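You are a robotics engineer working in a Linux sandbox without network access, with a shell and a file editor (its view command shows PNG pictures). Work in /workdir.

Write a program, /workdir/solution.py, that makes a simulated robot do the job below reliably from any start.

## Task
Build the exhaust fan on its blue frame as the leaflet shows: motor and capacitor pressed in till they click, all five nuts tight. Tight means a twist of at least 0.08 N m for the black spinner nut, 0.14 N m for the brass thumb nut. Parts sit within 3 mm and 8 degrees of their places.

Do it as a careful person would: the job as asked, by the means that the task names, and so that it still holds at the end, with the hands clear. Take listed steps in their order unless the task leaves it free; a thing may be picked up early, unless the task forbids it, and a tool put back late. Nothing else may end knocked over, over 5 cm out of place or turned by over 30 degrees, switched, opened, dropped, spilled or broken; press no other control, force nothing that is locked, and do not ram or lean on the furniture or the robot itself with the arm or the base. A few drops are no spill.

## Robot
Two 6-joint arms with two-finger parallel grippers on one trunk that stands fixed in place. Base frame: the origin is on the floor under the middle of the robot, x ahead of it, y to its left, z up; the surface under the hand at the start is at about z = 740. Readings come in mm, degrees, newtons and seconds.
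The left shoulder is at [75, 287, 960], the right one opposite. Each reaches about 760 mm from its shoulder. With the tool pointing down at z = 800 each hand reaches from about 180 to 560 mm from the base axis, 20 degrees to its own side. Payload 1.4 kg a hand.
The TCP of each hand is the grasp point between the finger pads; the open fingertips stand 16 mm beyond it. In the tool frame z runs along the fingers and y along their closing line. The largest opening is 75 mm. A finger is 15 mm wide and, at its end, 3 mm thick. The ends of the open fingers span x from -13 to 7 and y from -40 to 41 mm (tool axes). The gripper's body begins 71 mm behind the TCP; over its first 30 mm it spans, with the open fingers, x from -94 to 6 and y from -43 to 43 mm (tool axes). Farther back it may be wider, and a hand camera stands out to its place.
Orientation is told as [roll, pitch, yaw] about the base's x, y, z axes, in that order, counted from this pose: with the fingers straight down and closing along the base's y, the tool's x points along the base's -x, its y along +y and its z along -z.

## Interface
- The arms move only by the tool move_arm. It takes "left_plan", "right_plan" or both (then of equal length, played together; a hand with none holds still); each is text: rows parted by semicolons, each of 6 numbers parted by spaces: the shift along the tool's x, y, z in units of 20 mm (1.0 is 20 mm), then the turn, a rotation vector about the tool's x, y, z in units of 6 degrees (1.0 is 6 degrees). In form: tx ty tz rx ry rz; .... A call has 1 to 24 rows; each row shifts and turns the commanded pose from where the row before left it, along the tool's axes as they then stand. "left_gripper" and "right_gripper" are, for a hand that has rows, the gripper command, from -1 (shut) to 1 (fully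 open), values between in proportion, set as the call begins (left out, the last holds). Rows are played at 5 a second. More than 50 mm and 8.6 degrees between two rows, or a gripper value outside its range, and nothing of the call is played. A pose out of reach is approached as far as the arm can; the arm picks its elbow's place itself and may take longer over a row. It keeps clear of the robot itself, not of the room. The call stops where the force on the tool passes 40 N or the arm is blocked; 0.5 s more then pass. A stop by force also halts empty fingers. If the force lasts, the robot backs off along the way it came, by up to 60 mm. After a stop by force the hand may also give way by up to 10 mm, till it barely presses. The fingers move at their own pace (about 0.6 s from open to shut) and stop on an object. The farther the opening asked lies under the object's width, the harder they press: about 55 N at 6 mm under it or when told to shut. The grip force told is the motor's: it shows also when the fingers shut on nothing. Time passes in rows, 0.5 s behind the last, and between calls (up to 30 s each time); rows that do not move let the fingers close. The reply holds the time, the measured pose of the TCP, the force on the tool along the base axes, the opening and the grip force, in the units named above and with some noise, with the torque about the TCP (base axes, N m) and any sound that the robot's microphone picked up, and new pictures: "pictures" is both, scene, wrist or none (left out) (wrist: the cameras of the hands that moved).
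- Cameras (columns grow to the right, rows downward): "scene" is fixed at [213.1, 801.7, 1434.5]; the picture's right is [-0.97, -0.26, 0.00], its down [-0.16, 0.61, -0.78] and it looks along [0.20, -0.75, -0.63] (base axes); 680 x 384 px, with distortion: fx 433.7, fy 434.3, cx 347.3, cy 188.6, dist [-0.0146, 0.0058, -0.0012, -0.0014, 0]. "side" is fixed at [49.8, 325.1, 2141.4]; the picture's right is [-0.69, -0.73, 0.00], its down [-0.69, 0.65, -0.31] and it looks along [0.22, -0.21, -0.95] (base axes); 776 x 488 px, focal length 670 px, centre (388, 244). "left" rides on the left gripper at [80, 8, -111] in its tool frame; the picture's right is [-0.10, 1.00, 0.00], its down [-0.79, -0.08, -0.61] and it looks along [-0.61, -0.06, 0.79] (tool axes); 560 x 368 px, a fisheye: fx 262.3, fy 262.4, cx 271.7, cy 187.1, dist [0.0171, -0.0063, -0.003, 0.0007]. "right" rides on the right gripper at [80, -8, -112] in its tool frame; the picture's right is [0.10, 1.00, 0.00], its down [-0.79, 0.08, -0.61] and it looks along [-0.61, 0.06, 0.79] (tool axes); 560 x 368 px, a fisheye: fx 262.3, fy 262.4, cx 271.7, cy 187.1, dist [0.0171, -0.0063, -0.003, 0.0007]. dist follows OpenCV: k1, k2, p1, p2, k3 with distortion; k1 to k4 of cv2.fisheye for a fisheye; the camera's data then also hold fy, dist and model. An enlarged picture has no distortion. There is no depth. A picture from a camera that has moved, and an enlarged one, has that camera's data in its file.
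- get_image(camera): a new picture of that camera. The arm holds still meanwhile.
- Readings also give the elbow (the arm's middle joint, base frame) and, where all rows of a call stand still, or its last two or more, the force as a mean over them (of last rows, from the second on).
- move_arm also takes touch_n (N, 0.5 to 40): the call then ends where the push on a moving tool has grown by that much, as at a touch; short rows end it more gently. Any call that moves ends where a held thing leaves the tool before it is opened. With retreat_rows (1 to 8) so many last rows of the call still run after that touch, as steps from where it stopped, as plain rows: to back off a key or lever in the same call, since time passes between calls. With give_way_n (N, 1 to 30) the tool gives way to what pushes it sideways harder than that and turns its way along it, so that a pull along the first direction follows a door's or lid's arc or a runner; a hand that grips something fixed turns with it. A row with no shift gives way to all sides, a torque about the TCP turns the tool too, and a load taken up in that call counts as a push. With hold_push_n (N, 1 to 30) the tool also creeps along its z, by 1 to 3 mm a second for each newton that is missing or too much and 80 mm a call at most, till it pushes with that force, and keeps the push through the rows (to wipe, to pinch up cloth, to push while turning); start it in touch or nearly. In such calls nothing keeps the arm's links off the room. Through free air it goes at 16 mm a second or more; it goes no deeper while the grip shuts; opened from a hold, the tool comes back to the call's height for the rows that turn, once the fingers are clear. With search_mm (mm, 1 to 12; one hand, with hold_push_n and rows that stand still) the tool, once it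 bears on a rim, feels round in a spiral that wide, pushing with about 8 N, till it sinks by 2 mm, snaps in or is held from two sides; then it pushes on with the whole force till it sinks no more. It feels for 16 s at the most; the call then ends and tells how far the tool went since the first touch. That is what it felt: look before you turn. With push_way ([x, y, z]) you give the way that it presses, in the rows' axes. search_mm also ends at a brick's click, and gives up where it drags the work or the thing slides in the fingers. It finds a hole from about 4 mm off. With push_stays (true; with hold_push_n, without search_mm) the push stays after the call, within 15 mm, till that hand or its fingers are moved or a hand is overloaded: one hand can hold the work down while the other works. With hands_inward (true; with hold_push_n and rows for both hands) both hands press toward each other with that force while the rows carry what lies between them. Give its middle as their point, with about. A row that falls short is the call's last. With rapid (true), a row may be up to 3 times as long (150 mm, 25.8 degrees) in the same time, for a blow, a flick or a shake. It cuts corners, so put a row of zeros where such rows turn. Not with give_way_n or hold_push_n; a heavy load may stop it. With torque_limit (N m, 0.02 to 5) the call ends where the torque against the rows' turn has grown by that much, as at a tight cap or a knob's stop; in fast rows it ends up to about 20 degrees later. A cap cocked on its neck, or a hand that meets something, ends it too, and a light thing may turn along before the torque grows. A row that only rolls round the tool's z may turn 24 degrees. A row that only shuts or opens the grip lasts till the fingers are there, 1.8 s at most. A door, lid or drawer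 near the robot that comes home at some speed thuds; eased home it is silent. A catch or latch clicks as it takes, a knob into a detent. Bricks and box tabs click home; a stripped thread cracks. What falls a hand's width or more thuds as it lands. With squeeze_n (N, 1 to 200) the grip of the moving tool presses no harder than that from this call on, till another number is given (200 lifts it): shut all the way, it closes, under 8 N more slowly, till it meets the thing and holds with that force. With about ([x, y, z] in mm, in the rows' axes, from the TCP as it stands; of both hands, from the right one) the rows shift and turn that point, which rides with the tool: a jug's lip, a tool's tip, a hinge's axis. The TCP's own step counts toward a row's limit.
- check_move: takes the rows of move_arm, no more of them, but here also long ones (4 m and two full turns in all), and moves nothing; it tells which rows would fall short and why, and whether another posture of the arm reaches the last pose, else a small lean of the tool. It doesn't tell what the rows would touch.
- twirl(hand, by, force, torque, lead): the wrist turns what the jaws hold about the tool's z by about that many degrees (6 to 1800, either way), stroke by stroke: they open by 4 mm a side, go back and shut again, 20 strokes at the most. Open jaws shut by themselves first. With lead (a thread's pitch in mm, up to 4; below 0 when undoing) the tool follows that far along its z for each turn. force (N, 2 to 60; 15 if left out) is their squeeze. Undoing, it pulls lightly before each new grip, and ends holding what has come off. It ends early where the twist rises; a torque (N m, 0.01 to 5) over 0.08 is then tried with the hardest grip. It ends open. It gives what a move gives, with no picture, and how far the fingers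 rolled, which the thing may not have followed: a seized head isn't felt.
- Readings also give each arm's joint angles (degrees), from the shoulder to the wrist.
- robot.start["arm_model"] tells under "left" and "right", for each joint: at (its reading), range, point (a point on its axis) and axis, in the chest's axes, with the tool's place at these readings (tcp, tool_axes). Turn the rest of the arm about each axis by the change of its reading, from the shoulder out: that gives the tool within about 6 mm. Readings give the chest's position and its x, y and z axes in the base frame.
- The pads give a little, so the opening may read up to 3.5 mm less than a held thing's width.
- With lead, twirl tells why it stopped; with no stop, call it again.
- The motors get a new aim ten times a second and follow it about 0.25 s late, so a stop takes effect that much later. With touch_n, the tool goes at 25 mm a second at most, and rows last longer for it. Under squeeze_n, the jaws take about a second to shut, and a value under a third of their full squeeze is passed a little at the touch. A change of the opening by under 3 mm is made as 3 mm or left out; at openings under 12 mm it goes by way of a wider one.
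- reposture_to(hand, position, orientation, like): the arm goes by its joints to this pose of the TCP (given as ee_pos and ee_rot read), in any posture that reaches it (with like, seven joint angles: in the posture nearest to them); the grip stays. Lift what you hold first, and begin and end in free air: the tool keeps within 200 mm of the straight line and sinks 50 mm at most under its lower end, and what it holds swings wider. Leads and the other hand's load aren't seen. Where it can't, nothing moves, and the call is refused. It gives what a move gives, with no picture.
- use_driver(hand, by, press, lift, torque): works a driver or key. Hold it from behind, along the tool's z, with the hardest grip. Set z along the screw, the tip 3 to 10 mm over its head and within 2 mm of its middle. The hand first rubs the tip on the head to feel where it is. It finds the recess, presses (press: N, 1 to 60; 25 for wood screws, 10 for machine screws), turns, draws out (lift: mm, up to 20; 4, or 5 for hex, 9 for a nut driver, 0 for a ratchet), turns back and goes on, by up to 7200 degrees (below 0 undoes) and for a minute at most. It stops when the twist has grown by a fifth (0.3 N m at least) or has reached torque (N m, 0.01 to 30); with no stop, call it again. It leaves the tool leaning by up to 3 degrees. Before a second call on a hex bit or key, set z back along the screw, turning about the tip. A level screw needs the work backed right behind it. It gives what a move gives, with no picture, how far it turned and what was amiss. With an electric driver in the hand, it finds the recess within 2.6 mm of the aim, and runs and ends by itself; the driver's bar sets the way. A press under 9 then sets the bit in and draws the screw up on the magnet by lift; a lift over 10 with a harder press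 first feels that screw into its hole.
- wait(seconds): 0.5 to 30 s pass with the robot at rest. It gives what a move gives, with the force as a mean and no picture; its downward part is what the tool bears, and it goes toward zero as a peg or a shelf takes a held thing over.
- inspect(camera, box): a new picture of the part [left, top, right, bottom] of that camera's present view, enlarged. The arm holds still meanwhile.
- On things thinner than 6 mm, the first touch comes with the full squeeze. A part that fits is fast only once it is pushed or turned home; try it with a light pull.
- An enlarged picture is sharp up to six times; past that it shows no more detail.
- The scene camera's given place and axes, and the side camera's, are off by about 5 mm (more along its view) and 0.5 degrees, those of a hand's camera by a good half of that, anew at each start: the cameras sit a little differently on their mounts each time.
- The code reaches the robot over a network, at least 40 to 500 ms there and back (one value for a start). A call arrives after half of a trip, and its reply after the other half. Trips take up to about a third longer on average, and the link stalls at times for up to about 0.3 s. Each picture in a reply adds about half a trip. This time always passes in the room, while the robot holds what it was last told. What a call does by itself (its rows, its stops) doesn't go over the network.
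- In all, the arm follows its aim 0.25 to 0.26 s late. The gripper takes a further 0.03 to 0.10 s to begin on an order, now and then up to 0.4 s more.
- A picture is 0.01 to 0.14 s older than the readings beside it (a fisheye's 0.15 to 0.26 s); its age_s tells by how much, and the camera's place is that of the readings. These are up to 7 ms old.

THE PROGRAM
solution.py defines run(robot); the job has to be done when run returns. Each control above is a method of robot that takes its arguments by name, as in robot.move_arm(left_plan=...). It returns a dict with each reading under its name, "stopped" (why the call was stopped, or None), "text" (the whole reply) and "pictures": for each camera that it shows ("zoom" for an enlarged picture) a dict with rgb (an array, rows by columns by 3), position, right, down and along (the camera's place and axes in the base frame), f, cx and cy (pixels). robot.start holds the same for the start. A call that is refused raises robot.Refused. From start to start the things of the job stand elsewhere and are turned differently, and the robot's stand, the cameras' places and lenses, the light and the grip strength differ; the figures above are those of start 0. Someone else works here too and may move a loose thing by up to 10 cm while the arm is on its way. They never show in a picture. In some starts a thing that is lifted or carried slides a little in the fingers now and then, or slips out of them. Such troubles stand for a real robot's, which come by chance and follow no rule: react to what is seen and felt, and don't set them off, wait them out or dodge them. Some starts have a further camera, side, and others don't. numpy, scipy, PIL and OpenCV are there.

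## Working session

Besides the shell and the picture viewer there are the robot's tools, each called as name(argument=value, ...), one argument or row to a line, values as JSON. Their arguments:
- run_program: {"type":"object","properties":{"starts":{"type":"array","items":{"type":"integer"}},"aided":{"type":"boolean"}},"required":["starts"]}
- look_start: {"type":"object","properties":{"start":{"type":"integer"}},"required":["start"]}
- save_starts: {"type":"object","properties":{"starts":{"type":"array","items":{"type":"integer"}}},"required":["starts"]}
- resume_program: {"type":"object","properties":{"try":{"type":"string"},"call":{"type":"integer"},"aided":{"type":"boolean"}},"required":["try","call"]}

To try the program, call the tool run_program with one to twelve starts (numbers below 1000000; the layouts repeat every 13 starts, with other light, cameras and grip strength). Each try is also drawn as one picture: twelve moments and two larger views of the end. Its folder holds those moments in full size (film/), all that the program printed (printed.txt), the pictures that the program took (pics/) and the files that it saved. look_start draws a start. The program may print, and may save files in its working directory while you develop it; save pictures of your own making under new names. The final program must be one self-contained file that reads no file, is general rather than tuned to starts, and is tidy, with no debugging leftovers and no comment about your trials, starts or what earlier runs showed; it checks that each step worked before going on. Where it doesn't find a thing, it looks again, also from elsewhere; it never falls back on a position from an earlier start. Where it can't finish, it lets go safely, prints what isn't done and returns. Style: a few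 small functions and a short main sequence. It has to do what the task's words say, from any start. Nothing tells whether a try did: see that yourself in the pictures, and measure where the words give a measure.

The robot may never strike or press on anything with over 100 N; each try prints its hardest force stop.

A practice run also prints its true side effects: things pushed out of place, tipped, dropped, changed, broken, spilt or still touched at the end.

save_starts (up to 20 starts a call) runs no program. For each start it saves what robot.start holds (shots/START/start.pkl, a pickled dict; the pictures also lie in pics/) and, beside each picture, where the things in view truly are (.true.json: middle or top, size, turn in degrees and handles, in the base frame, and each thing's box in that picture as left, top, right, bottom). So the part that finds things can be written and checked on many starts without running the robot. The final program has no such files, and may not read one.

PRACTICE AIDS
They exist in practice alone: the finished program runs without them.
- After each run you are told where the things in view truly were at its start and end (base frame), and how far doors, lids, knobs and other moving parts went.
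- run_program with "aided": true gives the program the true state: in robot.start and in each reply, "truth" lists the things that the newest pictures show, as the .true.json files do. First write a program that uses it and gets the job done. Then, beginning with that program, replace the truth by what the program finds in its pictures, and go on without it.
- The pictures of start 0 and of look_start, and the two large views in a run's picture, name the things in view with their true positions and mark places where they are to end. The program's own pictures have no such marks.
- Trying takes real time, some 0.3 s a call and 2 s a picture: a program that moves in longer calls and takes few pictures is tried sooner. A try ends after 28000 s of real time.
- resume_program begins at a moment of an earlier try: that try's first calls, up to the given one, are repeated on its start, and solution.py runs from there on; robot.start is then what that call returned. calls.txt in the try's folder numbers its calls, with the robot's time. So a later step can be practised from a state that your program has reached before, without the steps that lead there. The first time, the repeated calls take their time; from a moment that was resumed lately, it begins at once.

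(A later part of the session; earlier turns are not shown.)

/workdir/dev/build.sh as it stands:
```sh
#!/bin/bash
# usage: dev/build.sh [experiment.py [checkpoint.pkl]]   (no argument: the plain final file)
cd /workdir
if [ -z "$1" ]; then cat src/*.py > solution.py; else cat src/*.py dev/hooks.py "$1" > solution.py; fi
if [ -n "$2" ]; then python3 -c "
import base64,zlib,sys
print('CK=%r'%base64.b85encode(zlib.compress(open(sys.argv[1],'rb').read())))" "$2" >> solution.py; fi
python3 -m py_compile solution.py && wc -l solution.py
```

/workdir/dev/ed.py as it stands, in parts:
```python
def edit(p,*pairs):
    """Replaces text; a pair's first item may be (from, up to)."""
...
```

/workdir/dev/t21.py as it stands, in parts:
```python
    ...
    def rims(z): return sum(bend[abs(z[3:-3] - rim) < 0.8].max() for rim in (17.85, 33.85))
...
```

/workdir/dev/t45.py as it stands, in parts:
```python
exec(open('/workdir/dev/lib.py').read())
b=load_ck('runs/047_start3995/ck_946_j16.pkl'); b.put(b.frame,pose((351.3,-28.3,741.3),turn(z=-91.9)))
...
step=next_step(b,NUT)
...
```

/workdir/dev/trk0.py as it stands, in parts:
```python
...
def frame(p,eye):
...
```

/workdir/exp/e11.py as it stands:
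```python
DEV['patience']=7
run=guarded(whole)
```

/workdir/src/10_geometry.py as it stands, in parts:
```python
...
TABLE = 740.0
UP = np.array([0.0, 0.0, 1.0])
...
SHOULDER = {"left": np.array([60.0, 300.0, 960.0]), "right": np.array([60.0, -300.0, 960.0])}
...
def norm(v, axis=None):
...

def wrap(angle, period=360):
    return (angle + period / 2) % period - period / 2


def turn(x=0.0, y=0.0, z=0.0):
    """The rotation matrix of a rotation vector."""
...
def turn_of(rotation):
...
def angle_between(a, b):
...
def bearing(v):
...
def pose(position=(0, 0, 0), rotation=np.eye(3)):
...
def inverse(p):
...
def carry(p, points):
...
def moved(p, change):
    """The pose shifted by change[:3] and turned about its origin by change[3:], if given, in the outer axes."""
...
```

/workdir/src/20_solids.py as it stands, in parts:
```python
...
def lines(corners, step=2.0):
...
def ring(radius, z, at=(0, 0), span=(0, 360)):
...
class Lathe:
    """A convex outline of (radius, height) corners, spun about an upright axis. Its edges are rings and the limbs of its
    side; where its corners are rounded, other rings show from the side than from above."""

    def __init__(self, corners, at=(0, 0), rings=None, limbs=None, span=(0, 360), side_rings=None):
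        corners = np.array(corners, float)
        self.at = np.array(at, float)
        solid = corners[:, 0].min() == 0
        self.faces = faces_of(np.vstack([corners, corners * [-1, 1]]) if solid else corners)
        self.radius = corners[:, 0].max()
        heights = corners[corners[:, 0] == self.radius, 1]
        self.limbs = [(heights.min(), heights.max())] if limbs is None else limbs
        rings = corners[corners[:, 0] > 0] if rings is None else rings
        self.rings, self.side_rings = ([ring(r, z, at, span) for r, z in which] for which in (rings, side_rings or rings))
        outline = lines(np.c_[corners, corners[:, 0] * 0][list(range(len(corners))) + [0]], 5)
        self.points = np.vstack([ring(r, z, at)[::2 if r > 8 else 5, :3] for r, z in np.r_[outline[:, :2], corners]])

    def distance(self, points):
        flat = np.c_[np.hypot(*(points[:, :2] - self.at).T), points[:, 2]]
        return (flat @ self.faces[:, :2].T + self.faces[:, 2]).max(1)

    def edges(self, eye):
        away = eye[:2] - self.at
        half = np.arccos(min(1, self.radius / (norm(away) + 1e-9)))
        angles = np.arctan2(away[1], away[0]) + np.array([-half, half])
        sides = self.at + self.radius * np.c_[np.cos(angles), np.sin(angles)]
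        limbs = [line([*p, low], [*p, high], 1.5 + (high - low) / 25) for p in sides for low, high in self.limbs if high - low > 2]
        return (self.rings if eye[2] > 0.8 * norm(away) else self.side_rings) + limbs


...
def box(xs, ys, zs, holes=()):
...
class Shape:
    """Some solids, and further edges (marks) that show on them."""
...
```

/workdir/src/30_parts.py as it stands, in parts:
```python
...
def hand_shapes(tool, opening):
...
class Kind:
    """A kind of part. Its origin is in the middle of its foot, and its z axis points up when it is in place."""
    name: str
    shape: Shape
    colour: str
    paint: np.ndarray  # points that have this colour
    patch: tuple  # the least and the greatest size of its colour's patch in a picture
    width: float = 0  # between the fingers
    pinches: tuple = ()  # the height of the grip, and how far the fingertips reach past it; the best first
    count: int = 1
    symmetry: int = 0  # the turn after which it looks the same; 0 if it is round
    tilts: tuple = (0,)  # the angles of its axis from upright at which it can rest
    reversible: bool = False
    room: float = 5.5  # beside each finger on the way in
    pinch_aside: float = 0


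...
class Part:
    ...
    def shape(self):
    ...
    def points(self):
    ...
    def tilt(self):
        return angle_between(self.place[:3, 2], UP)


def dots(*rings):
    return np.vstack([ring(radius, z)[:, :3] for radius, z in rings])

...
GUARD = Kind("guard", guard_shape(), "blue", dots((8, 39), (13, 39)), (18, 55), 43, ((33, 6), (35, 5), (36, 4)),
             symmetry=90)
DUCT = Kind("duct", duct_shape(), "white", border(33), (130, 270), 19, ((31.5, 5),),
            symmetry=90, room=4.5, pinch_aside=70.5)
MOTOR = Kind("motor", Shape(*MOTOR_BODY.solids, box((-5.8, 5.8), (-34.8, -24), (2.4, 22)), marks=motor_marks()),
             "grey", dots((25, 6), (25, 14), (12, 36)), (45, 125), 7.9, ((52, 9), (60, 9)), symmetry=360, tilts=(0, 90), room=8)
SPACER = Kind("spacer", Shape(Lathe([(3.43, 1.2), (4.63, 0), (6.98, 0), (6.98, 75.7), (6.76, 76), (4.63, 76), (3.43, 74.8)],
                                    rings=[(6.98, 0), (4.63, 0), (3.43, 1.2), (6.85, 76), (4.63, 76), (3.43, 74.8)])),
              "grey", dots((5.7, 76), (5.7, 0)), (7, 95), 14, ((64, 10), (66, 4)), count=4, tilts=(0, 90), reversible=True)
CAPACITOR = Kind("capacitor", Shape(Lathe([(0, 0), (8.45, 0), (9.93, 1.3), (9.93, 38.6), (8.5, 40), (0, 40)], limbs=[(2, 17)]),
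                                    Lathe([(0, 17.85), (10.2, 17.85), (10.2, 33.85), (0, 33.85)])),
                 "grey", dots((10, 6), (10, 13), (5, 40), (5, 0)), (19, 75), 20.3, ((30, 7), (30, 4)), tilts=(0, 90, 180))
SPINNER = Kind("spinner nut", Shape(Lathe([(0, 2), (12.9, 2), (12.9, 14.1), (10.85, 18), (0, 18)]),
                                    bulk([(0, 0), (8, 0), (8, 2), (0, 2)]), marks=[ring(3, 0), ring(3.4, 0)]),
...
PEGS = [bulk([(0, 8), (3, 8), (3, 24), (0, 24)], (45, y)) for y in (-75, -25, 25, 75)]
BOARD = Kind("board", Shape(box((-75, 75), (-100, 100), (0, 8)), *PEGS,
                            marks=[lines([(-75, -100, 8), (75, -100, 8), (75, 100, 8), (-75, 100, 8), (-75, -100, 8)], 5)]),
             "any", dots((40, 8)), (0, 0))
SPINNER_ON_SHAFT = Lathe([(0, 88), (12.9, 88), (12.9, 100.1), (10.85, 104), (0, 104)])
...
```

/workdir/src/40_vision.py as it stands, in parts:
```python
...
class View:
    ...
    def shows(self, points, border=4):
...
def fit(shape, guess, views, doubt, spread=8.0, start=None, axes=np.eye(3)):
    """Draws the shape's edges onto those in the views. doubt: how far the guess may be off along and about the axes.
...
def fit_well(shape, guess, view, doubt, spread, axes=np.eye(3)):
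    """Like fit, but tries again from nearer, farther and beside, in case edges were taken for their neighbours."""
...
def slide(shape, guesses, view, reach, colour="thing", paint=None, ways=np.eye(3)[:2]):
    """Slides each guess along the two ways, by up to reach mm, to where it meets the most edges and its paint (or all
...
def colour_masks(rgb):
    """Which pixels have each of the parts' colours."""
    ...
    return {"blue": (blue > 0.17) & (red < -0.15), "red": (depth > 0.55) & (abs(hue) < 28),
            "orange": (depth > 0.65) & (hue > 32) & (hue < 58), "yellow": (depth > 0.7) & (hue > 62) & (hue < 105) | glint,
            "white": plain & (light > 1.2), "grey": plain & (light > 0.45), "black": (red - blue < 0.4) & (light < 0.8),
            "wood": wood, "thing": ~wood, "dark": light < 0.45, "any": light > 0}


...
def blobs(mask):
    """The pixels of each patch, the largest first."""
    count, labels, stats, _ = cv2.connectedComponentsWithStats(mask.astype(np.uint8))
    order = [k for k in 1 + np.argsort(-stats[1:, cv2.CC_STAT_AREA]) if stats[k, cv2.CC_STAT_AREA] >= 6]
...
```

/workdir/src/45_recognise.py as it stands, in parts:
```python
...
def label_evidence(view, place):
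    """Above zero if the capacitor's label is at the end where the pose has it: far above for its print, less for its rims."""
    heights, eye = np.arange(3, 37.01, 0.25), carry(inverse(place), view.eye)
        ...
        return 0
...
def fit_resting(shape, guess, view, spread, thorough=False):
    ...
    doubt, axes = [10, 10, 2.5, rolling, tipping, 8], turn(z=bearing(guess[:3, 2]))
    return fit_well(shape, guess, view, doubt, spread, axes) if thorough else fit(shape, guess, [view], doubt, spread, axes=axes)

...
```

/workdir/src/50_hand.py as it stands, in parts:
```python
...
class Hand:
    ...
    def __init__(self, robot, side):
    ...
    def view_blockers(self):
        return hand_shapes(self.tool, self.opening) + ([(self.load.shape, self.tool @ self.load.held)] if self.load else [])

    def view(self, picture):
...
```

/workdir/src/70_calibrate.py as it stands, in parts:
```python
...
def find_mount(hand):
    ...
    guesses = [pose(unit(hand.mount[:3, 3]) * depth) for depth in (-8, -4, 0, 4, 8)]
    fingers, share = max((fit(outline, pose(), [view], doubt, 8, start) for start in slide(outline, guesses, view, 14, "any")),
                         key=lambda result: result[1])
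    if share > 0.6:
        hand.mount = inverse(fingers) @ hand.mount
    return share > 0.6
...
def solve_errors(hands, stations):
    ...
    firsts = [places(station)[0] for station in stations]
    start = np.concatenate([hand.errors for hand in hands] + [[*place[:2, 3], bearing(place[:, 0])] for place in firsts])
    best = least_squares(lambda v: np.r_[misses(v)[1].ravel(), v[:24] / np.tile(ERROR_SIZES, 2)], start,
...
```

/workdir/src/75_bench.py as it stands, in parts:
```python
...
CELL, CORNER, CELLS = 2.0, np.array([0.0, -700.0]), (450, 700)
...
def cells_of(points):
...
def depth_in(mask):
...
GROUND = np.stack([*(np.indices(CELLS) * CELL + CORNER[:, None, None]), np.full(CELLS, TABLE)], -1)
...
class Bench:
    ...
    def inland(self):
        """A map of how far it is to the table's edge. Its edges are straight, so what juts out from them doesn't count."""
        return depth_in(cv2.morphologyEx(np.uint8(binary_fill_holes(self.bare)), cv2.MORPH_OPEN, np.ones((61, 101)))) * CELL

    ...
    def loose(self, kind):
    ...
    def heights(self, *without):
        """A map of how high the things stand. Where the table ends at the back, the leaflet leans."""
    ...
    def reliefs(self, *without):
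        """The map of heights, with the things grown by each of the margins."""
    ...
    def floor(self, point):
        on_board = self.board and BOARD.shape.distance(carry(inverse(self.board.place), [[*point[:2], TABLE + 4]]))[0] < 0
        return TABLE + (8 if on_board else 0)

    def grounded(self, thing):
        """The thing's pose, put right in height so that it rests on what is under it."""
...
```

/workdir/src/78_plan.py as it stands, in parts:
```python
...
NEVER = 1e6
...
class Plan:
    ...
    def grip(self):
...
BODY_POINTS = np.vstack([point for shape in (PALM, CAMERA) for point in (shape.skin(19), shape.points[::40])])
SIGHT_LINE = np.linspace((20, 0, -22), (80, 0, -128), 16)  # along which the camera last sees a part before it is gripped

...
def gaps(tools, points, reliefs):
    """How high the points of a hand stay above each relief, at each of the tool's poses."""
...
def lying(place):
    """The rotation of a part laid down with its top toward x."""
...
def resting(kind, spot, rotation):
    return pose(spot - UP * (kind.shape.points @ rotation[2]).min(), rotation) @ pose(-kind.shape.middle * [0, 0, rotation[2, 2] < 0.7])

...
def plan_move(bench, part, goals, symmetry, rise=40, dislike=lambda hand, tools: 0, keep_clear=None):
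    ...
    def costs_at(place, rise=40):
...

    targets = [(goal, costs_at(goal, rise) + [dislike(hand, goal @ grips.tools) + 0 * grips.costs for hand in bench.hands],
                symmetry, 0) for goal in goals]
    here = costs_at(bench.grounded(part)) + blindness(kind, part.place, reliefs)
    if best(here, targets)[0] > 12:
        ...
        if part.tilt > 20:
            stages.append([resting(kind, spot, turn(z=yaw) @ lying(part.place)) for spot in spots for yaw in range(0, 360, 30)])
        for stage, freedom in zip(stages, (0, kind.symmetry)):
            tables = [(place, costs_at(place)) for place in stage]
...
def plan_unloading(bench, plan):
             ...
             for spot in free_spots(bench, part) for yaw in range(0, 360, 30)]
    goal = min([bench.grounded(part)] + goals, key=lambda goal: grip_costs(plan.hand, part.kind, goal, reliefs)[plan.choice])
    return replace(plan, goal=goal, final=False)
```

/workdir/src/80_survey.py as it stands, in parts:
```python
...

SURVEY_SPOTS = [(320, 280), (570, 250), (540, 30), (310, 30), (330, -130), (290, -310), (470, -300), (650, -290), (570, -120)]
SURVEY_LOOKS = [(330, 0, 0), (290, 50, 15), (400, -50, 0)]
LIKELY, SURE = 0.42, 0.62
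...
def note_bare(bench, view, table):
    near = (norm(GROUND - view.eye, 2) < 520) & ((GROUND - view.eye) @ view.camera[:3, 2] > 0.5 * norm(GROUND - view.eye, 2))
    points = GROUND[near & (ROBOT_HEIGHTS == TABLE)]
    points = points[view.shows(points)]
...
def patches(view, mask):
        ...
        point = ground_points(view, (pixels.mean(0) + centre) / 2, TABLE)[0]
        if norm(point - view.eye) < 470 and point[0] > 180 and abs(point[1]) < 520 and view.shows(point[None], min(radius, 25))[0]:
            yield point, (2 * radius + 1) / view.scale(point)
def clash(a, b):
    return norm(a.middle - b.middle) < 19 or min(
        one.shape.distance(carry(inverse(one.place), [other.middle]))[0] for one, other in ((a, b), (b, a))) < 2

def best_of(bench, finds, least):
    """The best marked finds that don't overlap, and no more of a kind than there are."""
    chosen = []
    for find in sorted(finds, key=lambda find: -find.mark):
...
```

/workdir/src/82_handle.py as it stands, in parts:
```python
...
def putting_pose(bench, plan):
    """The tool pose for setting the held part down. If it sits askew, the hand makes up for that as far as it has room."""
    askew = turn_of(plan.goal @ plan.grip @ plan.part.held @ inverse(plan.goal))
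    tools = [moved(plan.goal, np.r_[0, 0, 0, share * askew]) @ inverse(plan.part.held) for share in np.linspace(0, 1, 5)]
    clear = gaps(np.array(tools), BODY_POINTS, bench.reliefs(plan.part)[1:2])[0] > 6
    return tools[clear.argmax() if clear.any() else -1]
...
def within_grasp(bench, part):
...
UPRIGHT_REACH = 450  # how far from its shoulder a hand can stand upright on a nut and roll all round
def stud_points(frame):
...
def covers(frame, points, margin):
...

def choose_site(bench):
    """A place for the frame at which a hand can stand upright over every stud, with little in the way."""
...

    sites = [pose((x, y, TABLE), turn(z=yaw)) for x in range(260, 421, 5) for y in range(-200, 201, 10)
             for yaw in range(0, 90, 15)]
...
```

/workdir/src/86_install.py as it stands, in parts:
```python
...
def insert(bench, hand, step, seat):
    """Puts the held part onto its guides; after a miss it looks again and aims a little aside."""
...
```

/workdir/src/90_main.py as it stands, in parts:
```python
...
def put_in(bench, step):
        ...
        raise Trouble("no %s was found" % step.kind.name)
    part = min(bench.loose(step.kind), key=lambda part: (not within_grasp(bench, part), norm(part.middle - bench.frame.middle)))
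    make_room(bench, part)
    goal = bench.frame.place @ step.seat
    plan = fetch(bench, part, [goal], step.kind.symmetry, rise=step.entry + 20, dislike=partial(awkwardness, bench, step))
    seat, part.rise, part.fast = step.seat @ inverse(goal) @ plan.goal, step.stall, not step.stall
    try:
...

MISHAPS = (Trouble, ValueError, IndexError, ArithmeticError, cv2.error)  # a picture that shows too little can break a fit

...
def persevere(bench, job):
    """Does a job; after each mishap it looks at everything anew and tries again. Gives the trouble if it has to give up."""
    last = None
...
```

```bash
cd /workdir && cp -r src /tmp/src_before_tidy && python3 - <<'E'
import sys; sys.path.insert(0,'/workdir/dev'); from ed import edit
edit('src/10_geometry.py',('''def wrap(angle, period=360):
    return (angle + period / 2) % period - period / 2


''',''))
edit('src/20_solids.py',
(('    """A convex outline of (radius, height) corners','\n    def __init__(self, corners, at=(0, 0), rings'),
'''    """A convex outline of (radius, height) corners, spun about an upright axis. Its edges are rings and the limbs of
    its side; where its corners are rounded, other rings show from the side than from above."""
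'''),
('''        self.rings, self.side_rings = ([ring(r, z, at, span) for r, z in which] for which in (rings, side_rings or rings))
''','''        self.rings = [ring(r, z, at, span) for r, z in rings]
        self.side_rings = [ring(r, z, at, span) for r, z in side_rings or rings]
'''),
('''1.5 + (high - low) / 25) for p in sides for low''','''1.5 + (high - low) / 25)
                 for p in sides for low'''))
edit('src/30_parts.py',
("    reversible: bool = False\n",""),
('((52, 9), (60, 9)), symmetry=360','((52, 9), (60, 9)),\n             symmetry=360'),
('''Shape(Lathe([(3.43, 1.2), (4.63, 0), (6.98, 0), (6.98, 75.7), (6.76, 76), (4.63, 76), (3.43, 74.8)],
                                    rings=''','''
              Shape(Lathe([(3.43, 1.2), (4.63, 0), (6.98, 0), (6.98, 75.7), (6.76, 76), (4.63, 76), (3.43, 74.8)],
                          rings='''),
('"spacer", \n','"spacer",\n'),
("count=4, tilts=(0, 90), reversible=True)","count=4, tilts=(0, 90))"),
('''Kind("capacitor", Shape(Lathe([(0, 0), (8.45, 0), (9.93, 1.3), (9.93, 38.6), (8.5, 40), (0, 40)], limbs=[(2, 17)]),
                                    Lathe(''','''Kind("capacitor",
                 Shape(Lathe([(0, 0), (8.45, 0), (9.93, 1.3), (9.93, 38.6), (8.5, 40), (0, 40)], limbs=[(2, 17)]),
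                       Lathe('''),
("((30, 7), (30, 4)), tilts=","((30, 7), (30, 4)),\n                 tilts="),
("tilts=(0, 90), reversible=True)","tilts=(0, 90))"),
('''BOARD = Kind("board", Shape(box((-75, 75), (-100, 100), (0, 8)), *PEGS,
                            marks=[lines([(-75, -100, 8), (75, -100, 8), (75, 100, 8), (-75, 100, 8), (-75, -100, 8)], 5)]),
             "any", dots((40, 8)), (0, 0))''','''BOARD_RIM = lines([(-75, -100, 8), (75, -100, 8), (75, 100, 8), (-75, 100, 8), (-75, -100, 8)], 5)
BOARD = Kind("board", Shape(box((-75, 75), (-100, 100), (0, 8)), *PEGS, marks=[BOARD_RIM]),
             "any", dots((40, 8)), (0, 0))'''))
edit('src/40_vision.py',
('''(hue < 58), "yellow": (depth''','''(hue < 58),
            "yellow": (depth'''),
("    count, labels, stats, _ = cv2.connectedComponentsWithStats(mask","    _, labels, stats, _ = cv2.connectedComponentsWithStats(mask"))
edit('src/45_recognise.py',
('''"""Above zero if the capacitor's label is at the end where the pose has it: far above for its print, less for its rims."""''',
 '''"""Above zero if the capacitor's label is at the end where the pose has it; its print says more than its rims."""'''),
('''    return fit_well(shape, guess, view, doubt, spread, axes) if thorough else fit(shape, guess, [view], doubt, spread, axes=axes)''',
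'''    if thorough:
        return fit_well(shape, guess, view, doubt, spread, axes)
    return fit(shape, guess, [view], doubt, spread, axes=axes)'''))
edit('src/50_hand.py',
('''        return hand_shapes(self.tool, self.opening) + ([(self.load.shape, self.tool @ self.load.held)] if self.load else [])''',
'''        load = [(self.load.shape, self.tool @ self.load.held)] if self.load else []
        return hand_shapes(self.tool, self.opening) + load'''))
edit('src/70_calibrate.py',
(('    fingers, share = max((fit(outline','    if share > 0.6:\n        hand.mount'),
'''    fits = [fit(outline, pose(), [view], doubt, 8, start) for start in slide(outline, guesses, view, 14, "any")]
    fingers, share = max(fits, key=lambda result: result[1])
'''),
('''    start = np.concatenate([hand.errors for hand in hands] + [[*place[:2, 3], bearing(place[:, 0])] for place in firsts])''',
'''    start = np.concatenate([hand.errors for hand in hands] + [[*p[:2, 3], bearing(p[:, 0])] for p in firsts])'''))
edit('src/75_bench.py',
('''"""A map of how far it is to the table's edge. Its edges are straight, so what juts out from them doesn't count."""
        return depth_in(cv2.morphologyEx(np.uint8(binary_fill_holes(self.bare)), cv2.MORPH_OPEN, np.ones((61, 101)))) * CELL''',
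'''"""A map of how far it is to the table's edge. That is straight, so what juts out from it doesn't count."""
        top = cv2.morphologyEx(np.uint8(binary_fill_holes(self.bare)), cv2.MORPH_OPEN, np.ones((61, 101)))
        return depth_in(top) * CELL'''),
('''        on_board = self.board and BOARD.shape.distance(carry(inverse(self.board.place), [[*point[:2], TABLE + 4]]))[0] < 0
''','''        on_board = self.board and self.board.distance((*point[:2], TABLE + 4)) < 0
'''))
edit('src/30_parts.py',
('''        return angle_between(self.place[:3, 2], UP)
''','''        return angle_between(self.place[:3, 2], UP)

    def distance(self, point):
        return self.shape.distance(carry(inverse(self.place), [point]))[0]
'''))
edit('src/78_plan.py',
("16)  # along which the camera last sees a part before it is gripped","16)  # the camera's last sight of a part before the grip"),
('''    return pose(spot - UP * (kind.shape.points @ rotation[2]).min(), rotation) @ pose(-kind.shape.middle * [0, 0, rotation[2, 2] < 0.7])''',
'''    """The pose of a part that rests, so turned, with its middle over the spot."""
    place = pose(spot - UP * (kind.shape.points @ rotation[2]).min(), rotation)
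    return place if rotation[2, 2] >= 0.7 else place @ pose(-kind.shape.middle * UP)'''),
(('    targets = [(goal, costs_at(goal, rise)','    here = costs_at'),
'''    def dislikes(goal):
        return [dislike(hand, goal @ grips.tools) + np.zeros(grips.costs.shape) for hand in bench.hands]

    targets = [(goal, costs_at(goal, rise) + dislikes(goal), symmetry, 0) for goal in goals]
'''),
('''lying(part.place)) for spot in spots for yaw''','''lying(part.place))
                           for spot in spots for yaw'''),
('''    goal = min([bench.grounded(part)] + goals, key''','''    goal = min([bench.grounded(part)] + goals,
               key'''))
edit('src/80_survey.py',
("(290, -310), (470, -300)","(290, -310),\n                (470, -300)"),
('''    near = (norm(GROUND - view.eye, 2) < 520) & ((GROUND - view.eye) @ view.camera[:3, 2] > 0.5 * norm(GROUND - view.eye, 2))
''','''    rays = GROUND - view.eye
    near = (norm(rays, 2) < 520) & (rays @ view.camera[:3, 2] > 0.5 * norm(rays, 2))
'''),
('''        if norm(point - view.eye) < 470 and point[0] > 180 and abs(point[1]) < 520 and view.shows(point[None], min(radius, 25))[0]:''',
'''        near = norm(point - view.eye) < 470 and point[0] > 180 and abs(point[1]) < 520
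        if near and view.shows(point[None], min(radius, 25))[0]:'''),
(('    return norm(a.middle - b.middle) < 19 or min(','\n\ndef best_of'),
'''    return norm(a.middle - b.middle) < 19 or min(a.distance(b.middle), b.distance(a.middle)) < 2
'''))
edit('src/82_handle.py',
('''"""The tool pose for setting the held part down. If it sits askew, the hand makes up for that as far as it has room."""
    askew = turn_of(plan.goal @ plan.grip @ plan.part.held @ inverse(plan.goal))
    tools = [moved(plan.goal, np.r_[0, 0, 0, share * askew]) @ inverse(plan.part.held) for share in np.linspace(0, 1, 5)]
    clear = gaps(np.array(tools), BODY_POINTS, bench.reliefs(plan.part)[1:2])[0] > 6''',
'''"""The tool pose for setting the held part down; as far as the hand has room, it makes up for a skew grip."""
    part, goal = plan.part, plan.goal
    skew = turn_of(goal @ plan.grip @ part.held @ inverse(goal))
    tools = [moved(goal, np.r_[0, 0, 0, share * skew]) @ inverse(part.held) for share in np.linspace(0, 1, 5)]
    clear = gaps(np.array(tools), BODY_POINTS, bench.reliefs(part)[1:2])[0] > 6'''),
(('def choose_site(bench):','    sites = [pose('),
'''def reach_cost(site):
    """How hard it is for the hands to stand upright over the studs of a frame on this site."""
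    left, right = (norm((stud_points(site) - shoulder)[:, :2], 1) for shoulder in SHOULDER.values())
    strains = [np.maximum(far - 400, 0) ** 2 / 1000 + NEVER * (far > UPRIGHT_REACH) for far in (left, right)]
    return (np.minimum(strains[0] + 2, strains[1]).sum() + sum(max(far.mean() - 450, 0) for far in (left, right)) / 10
            + max(260 - stud_points(site)[:, 0].min(), 0) / 12)


def choose_site(bench):
    """A place for the frame at which a hand can stand upright over every stud, with little in the way."""
    light = [part for part in bench.parts if part.kind not in (DUCT, GUARD, SPACER)]
    room, inland = depth_in(bench.heights(bench.frame, *light) == TABLE) * CELL, bench.inland
    plate = np.array(list(itertools.product(np.linspace(-80, 80, 17), np.linspace(-80, 80, 17), [0])))
    outlines = [part.points[::10] for part in light]

    def cost(site):
        gap, footing = room[cells_of(carry(site, plate))].min(), inland[cells_of(stud_points(site))].min()
        if gap < 8 or footing < 8:
            return NEVER
        return (reach_cost(site) + max(25 - gap, 0) / 4 + max(45 - footing, 0) ** 2 / 100
                + sum(2 * covers(site, outline, 12).any() for outline in outlines))

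'''))
edit('src/90_main.py',
('''    part = min(bench.loose(step.kind), key=lambda part: (not within_grasp(bench, part), norm(part.middle - bench.frame.middle)))''',
'''    part = min(bench.loose(step.kind),
               key=lambda part: (not within_grasp(bench, part), norm(part.middle - bench.frame.middle)))'''),
('''step.kind.symmetry, rise=step.entry + 20, dislike''','''step.kind.symmetry,
                 rise=step.entry + 20, dislike'''),
("cv2.error)  # a picture that shows too little can break a fit","cv2.error)  # a poor picture can break a fit"),
('''"""Does a job; after each mishap it looks at everything anew and tries again. Gives the trouble if it has to give up."""''',
 '''"""Does a job; after each mishap it looks at everything anew and tries again. Gives the trouble if it gives up."""'''))
E
awk 'length>120{print FILENAME":"FNR": "$0}' src/*.py; dev/build.sh; sed -n '/^class Lathe/,/^class Block/p' src/20_solids.py; sed -n '/^def find_mount/,/^def sight_frame/p' src/70_calibrate.py;  sed -n '/^def clash/,/^def best_of/p' src/80_survey.py; python3 dev/t45.py | head -3
```

```text
2246 solution.py
class Lathe:
    """A convex outline of (radius, height) corners, spun about an upright axis. Its edges are rings and the limbs of
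    its side; where its corners are rounded, other rings show from the side than from above."""

    def __init__(self, corners, at=(0, 0), rings=None, limbs=None, span=(0, 360), side_rings=None):
        corners = np.array(corners, float)
        self.at = np.array(at, float)
        solid = corners[:, 0].min() == 0
        self.faces = faces_of(np.vstack([corners, corners * [-1, 1]]) if solid else corners)
        self.radius = corners[:, 0].max()
        heights = corners[corners[:, 0] == self.radius, 1]
        self.limbs = [(heights.min(), heights.max())] if limbs is None else limbs
        rings = corners[corners[:, 0] > 0] if rings is None else rings
        self.rings = [ring(r, z, at, span) for r, z in rings]
        self.side_rings = [ring(r, z, at, span) for r, z in side_rings or rings]
        outline = lines(np.c_[corners, corners[:, 0] * 0][list(range(len(corners))) + [0]], 5)
        self.points = np.vstack([ring(r, z, at)[::2 if r > 8 else 5, :3] for r, z in np.r_[outline[:, :2], corners]])

    def distance(self, points):
        flat = np.c_[np.hypot(*(points[:, :2] - self.at).T), points[:, 2]]
        return (flat @ self.faces[:, :2].T + self.faces[:, 2]).max(1)

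    def edges(self, eye):
        away = eye[:2] - self.at
        half = np.arccos(min(1, self.radius / (norm(away) + 1e-9)))
        angles = np.arctan2(away[1], away[0]) + np.array([-half, half])
        sides = self.at + self.radius * np.c_[np.cos(angles), np.sin(angles)]
        limbs = [line([*p, low], [*p, high], 1.5 + (high - low) / 25)
                 for p in sides for low, high in self.limbs if high - low > 2]
        return (self.rings if eye[2] > 0.8 * norm(away) else self.side_rings) + limbs


class Block:
def find_mount(hand):
    """Finds where the camera sits on the hand, from the outline of the fingers."""
    tool = hand.tool
    view = hand.zoom(carry(tool, [(7, -hand.opening / 2 - 14, -20), (7, hand.opening / 2 + 14, -20), (0, 0, 30)]))
    view.camera, view.blockers = hand.mount, []
    outline = finger_outline(hand.opening)
    doubt = [6, 6, 6, 0.02, 0.02, 0.02]
    guesses = [pose(unit(hand.mount[:3, 3]) * depth) for depth in (-8, -4, 0, 4, 8)]
    fits = [fit(outline, pose(), [view], doubt, 8, start) for start in slide(outline, guesses, view, 14, "any")]
    fingers, share = max(fits, key=lambda result: result[1])
    if share > 0.6:
        hand.mount = inverse(fingers) @ hand.mount
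    return share > 0.6


def sight_frame(hand, near, yaws, reach):
def clash(a, b):
    return norm(a.middle - b.middle) < 19 or min(a.distance(b.middle), b.distance(a.middle)) < 2


def best_of(bench, finds, least):
(312.5, 92.3, 748.3) 63 grippable True left 22.5 [400.0 120.0 740.0|t0.0 b0 y0.0] 11.4
(309.2, 96.9, 752.1) 62 grippable True left 22.5 [400.0 120.0 740.0|t0.0 b0 y0.0] 10.5
(312, 85, 751) 63 grippable True left 22.5 [400.0 120.0 740.0|t0.0 b0 y0.0] 10.0
```

```bash
cd /workdir && dev/build.sh exp/e11.py && python3 -c "
import random; random.seed(49)
print([13*random.randrange(1000,70000)+k for k in range(12)])"; df -h /workdir | tail -1; du -sh runs
```

```text
2402 solution.py
[126958, 599717, 717134, 201295, 564217, 884200, 97636, 89356, 483166, 275999, 787992, 90361]
/dev/vda        252G  9.1G   73G  12% /
7.1G	runs
```

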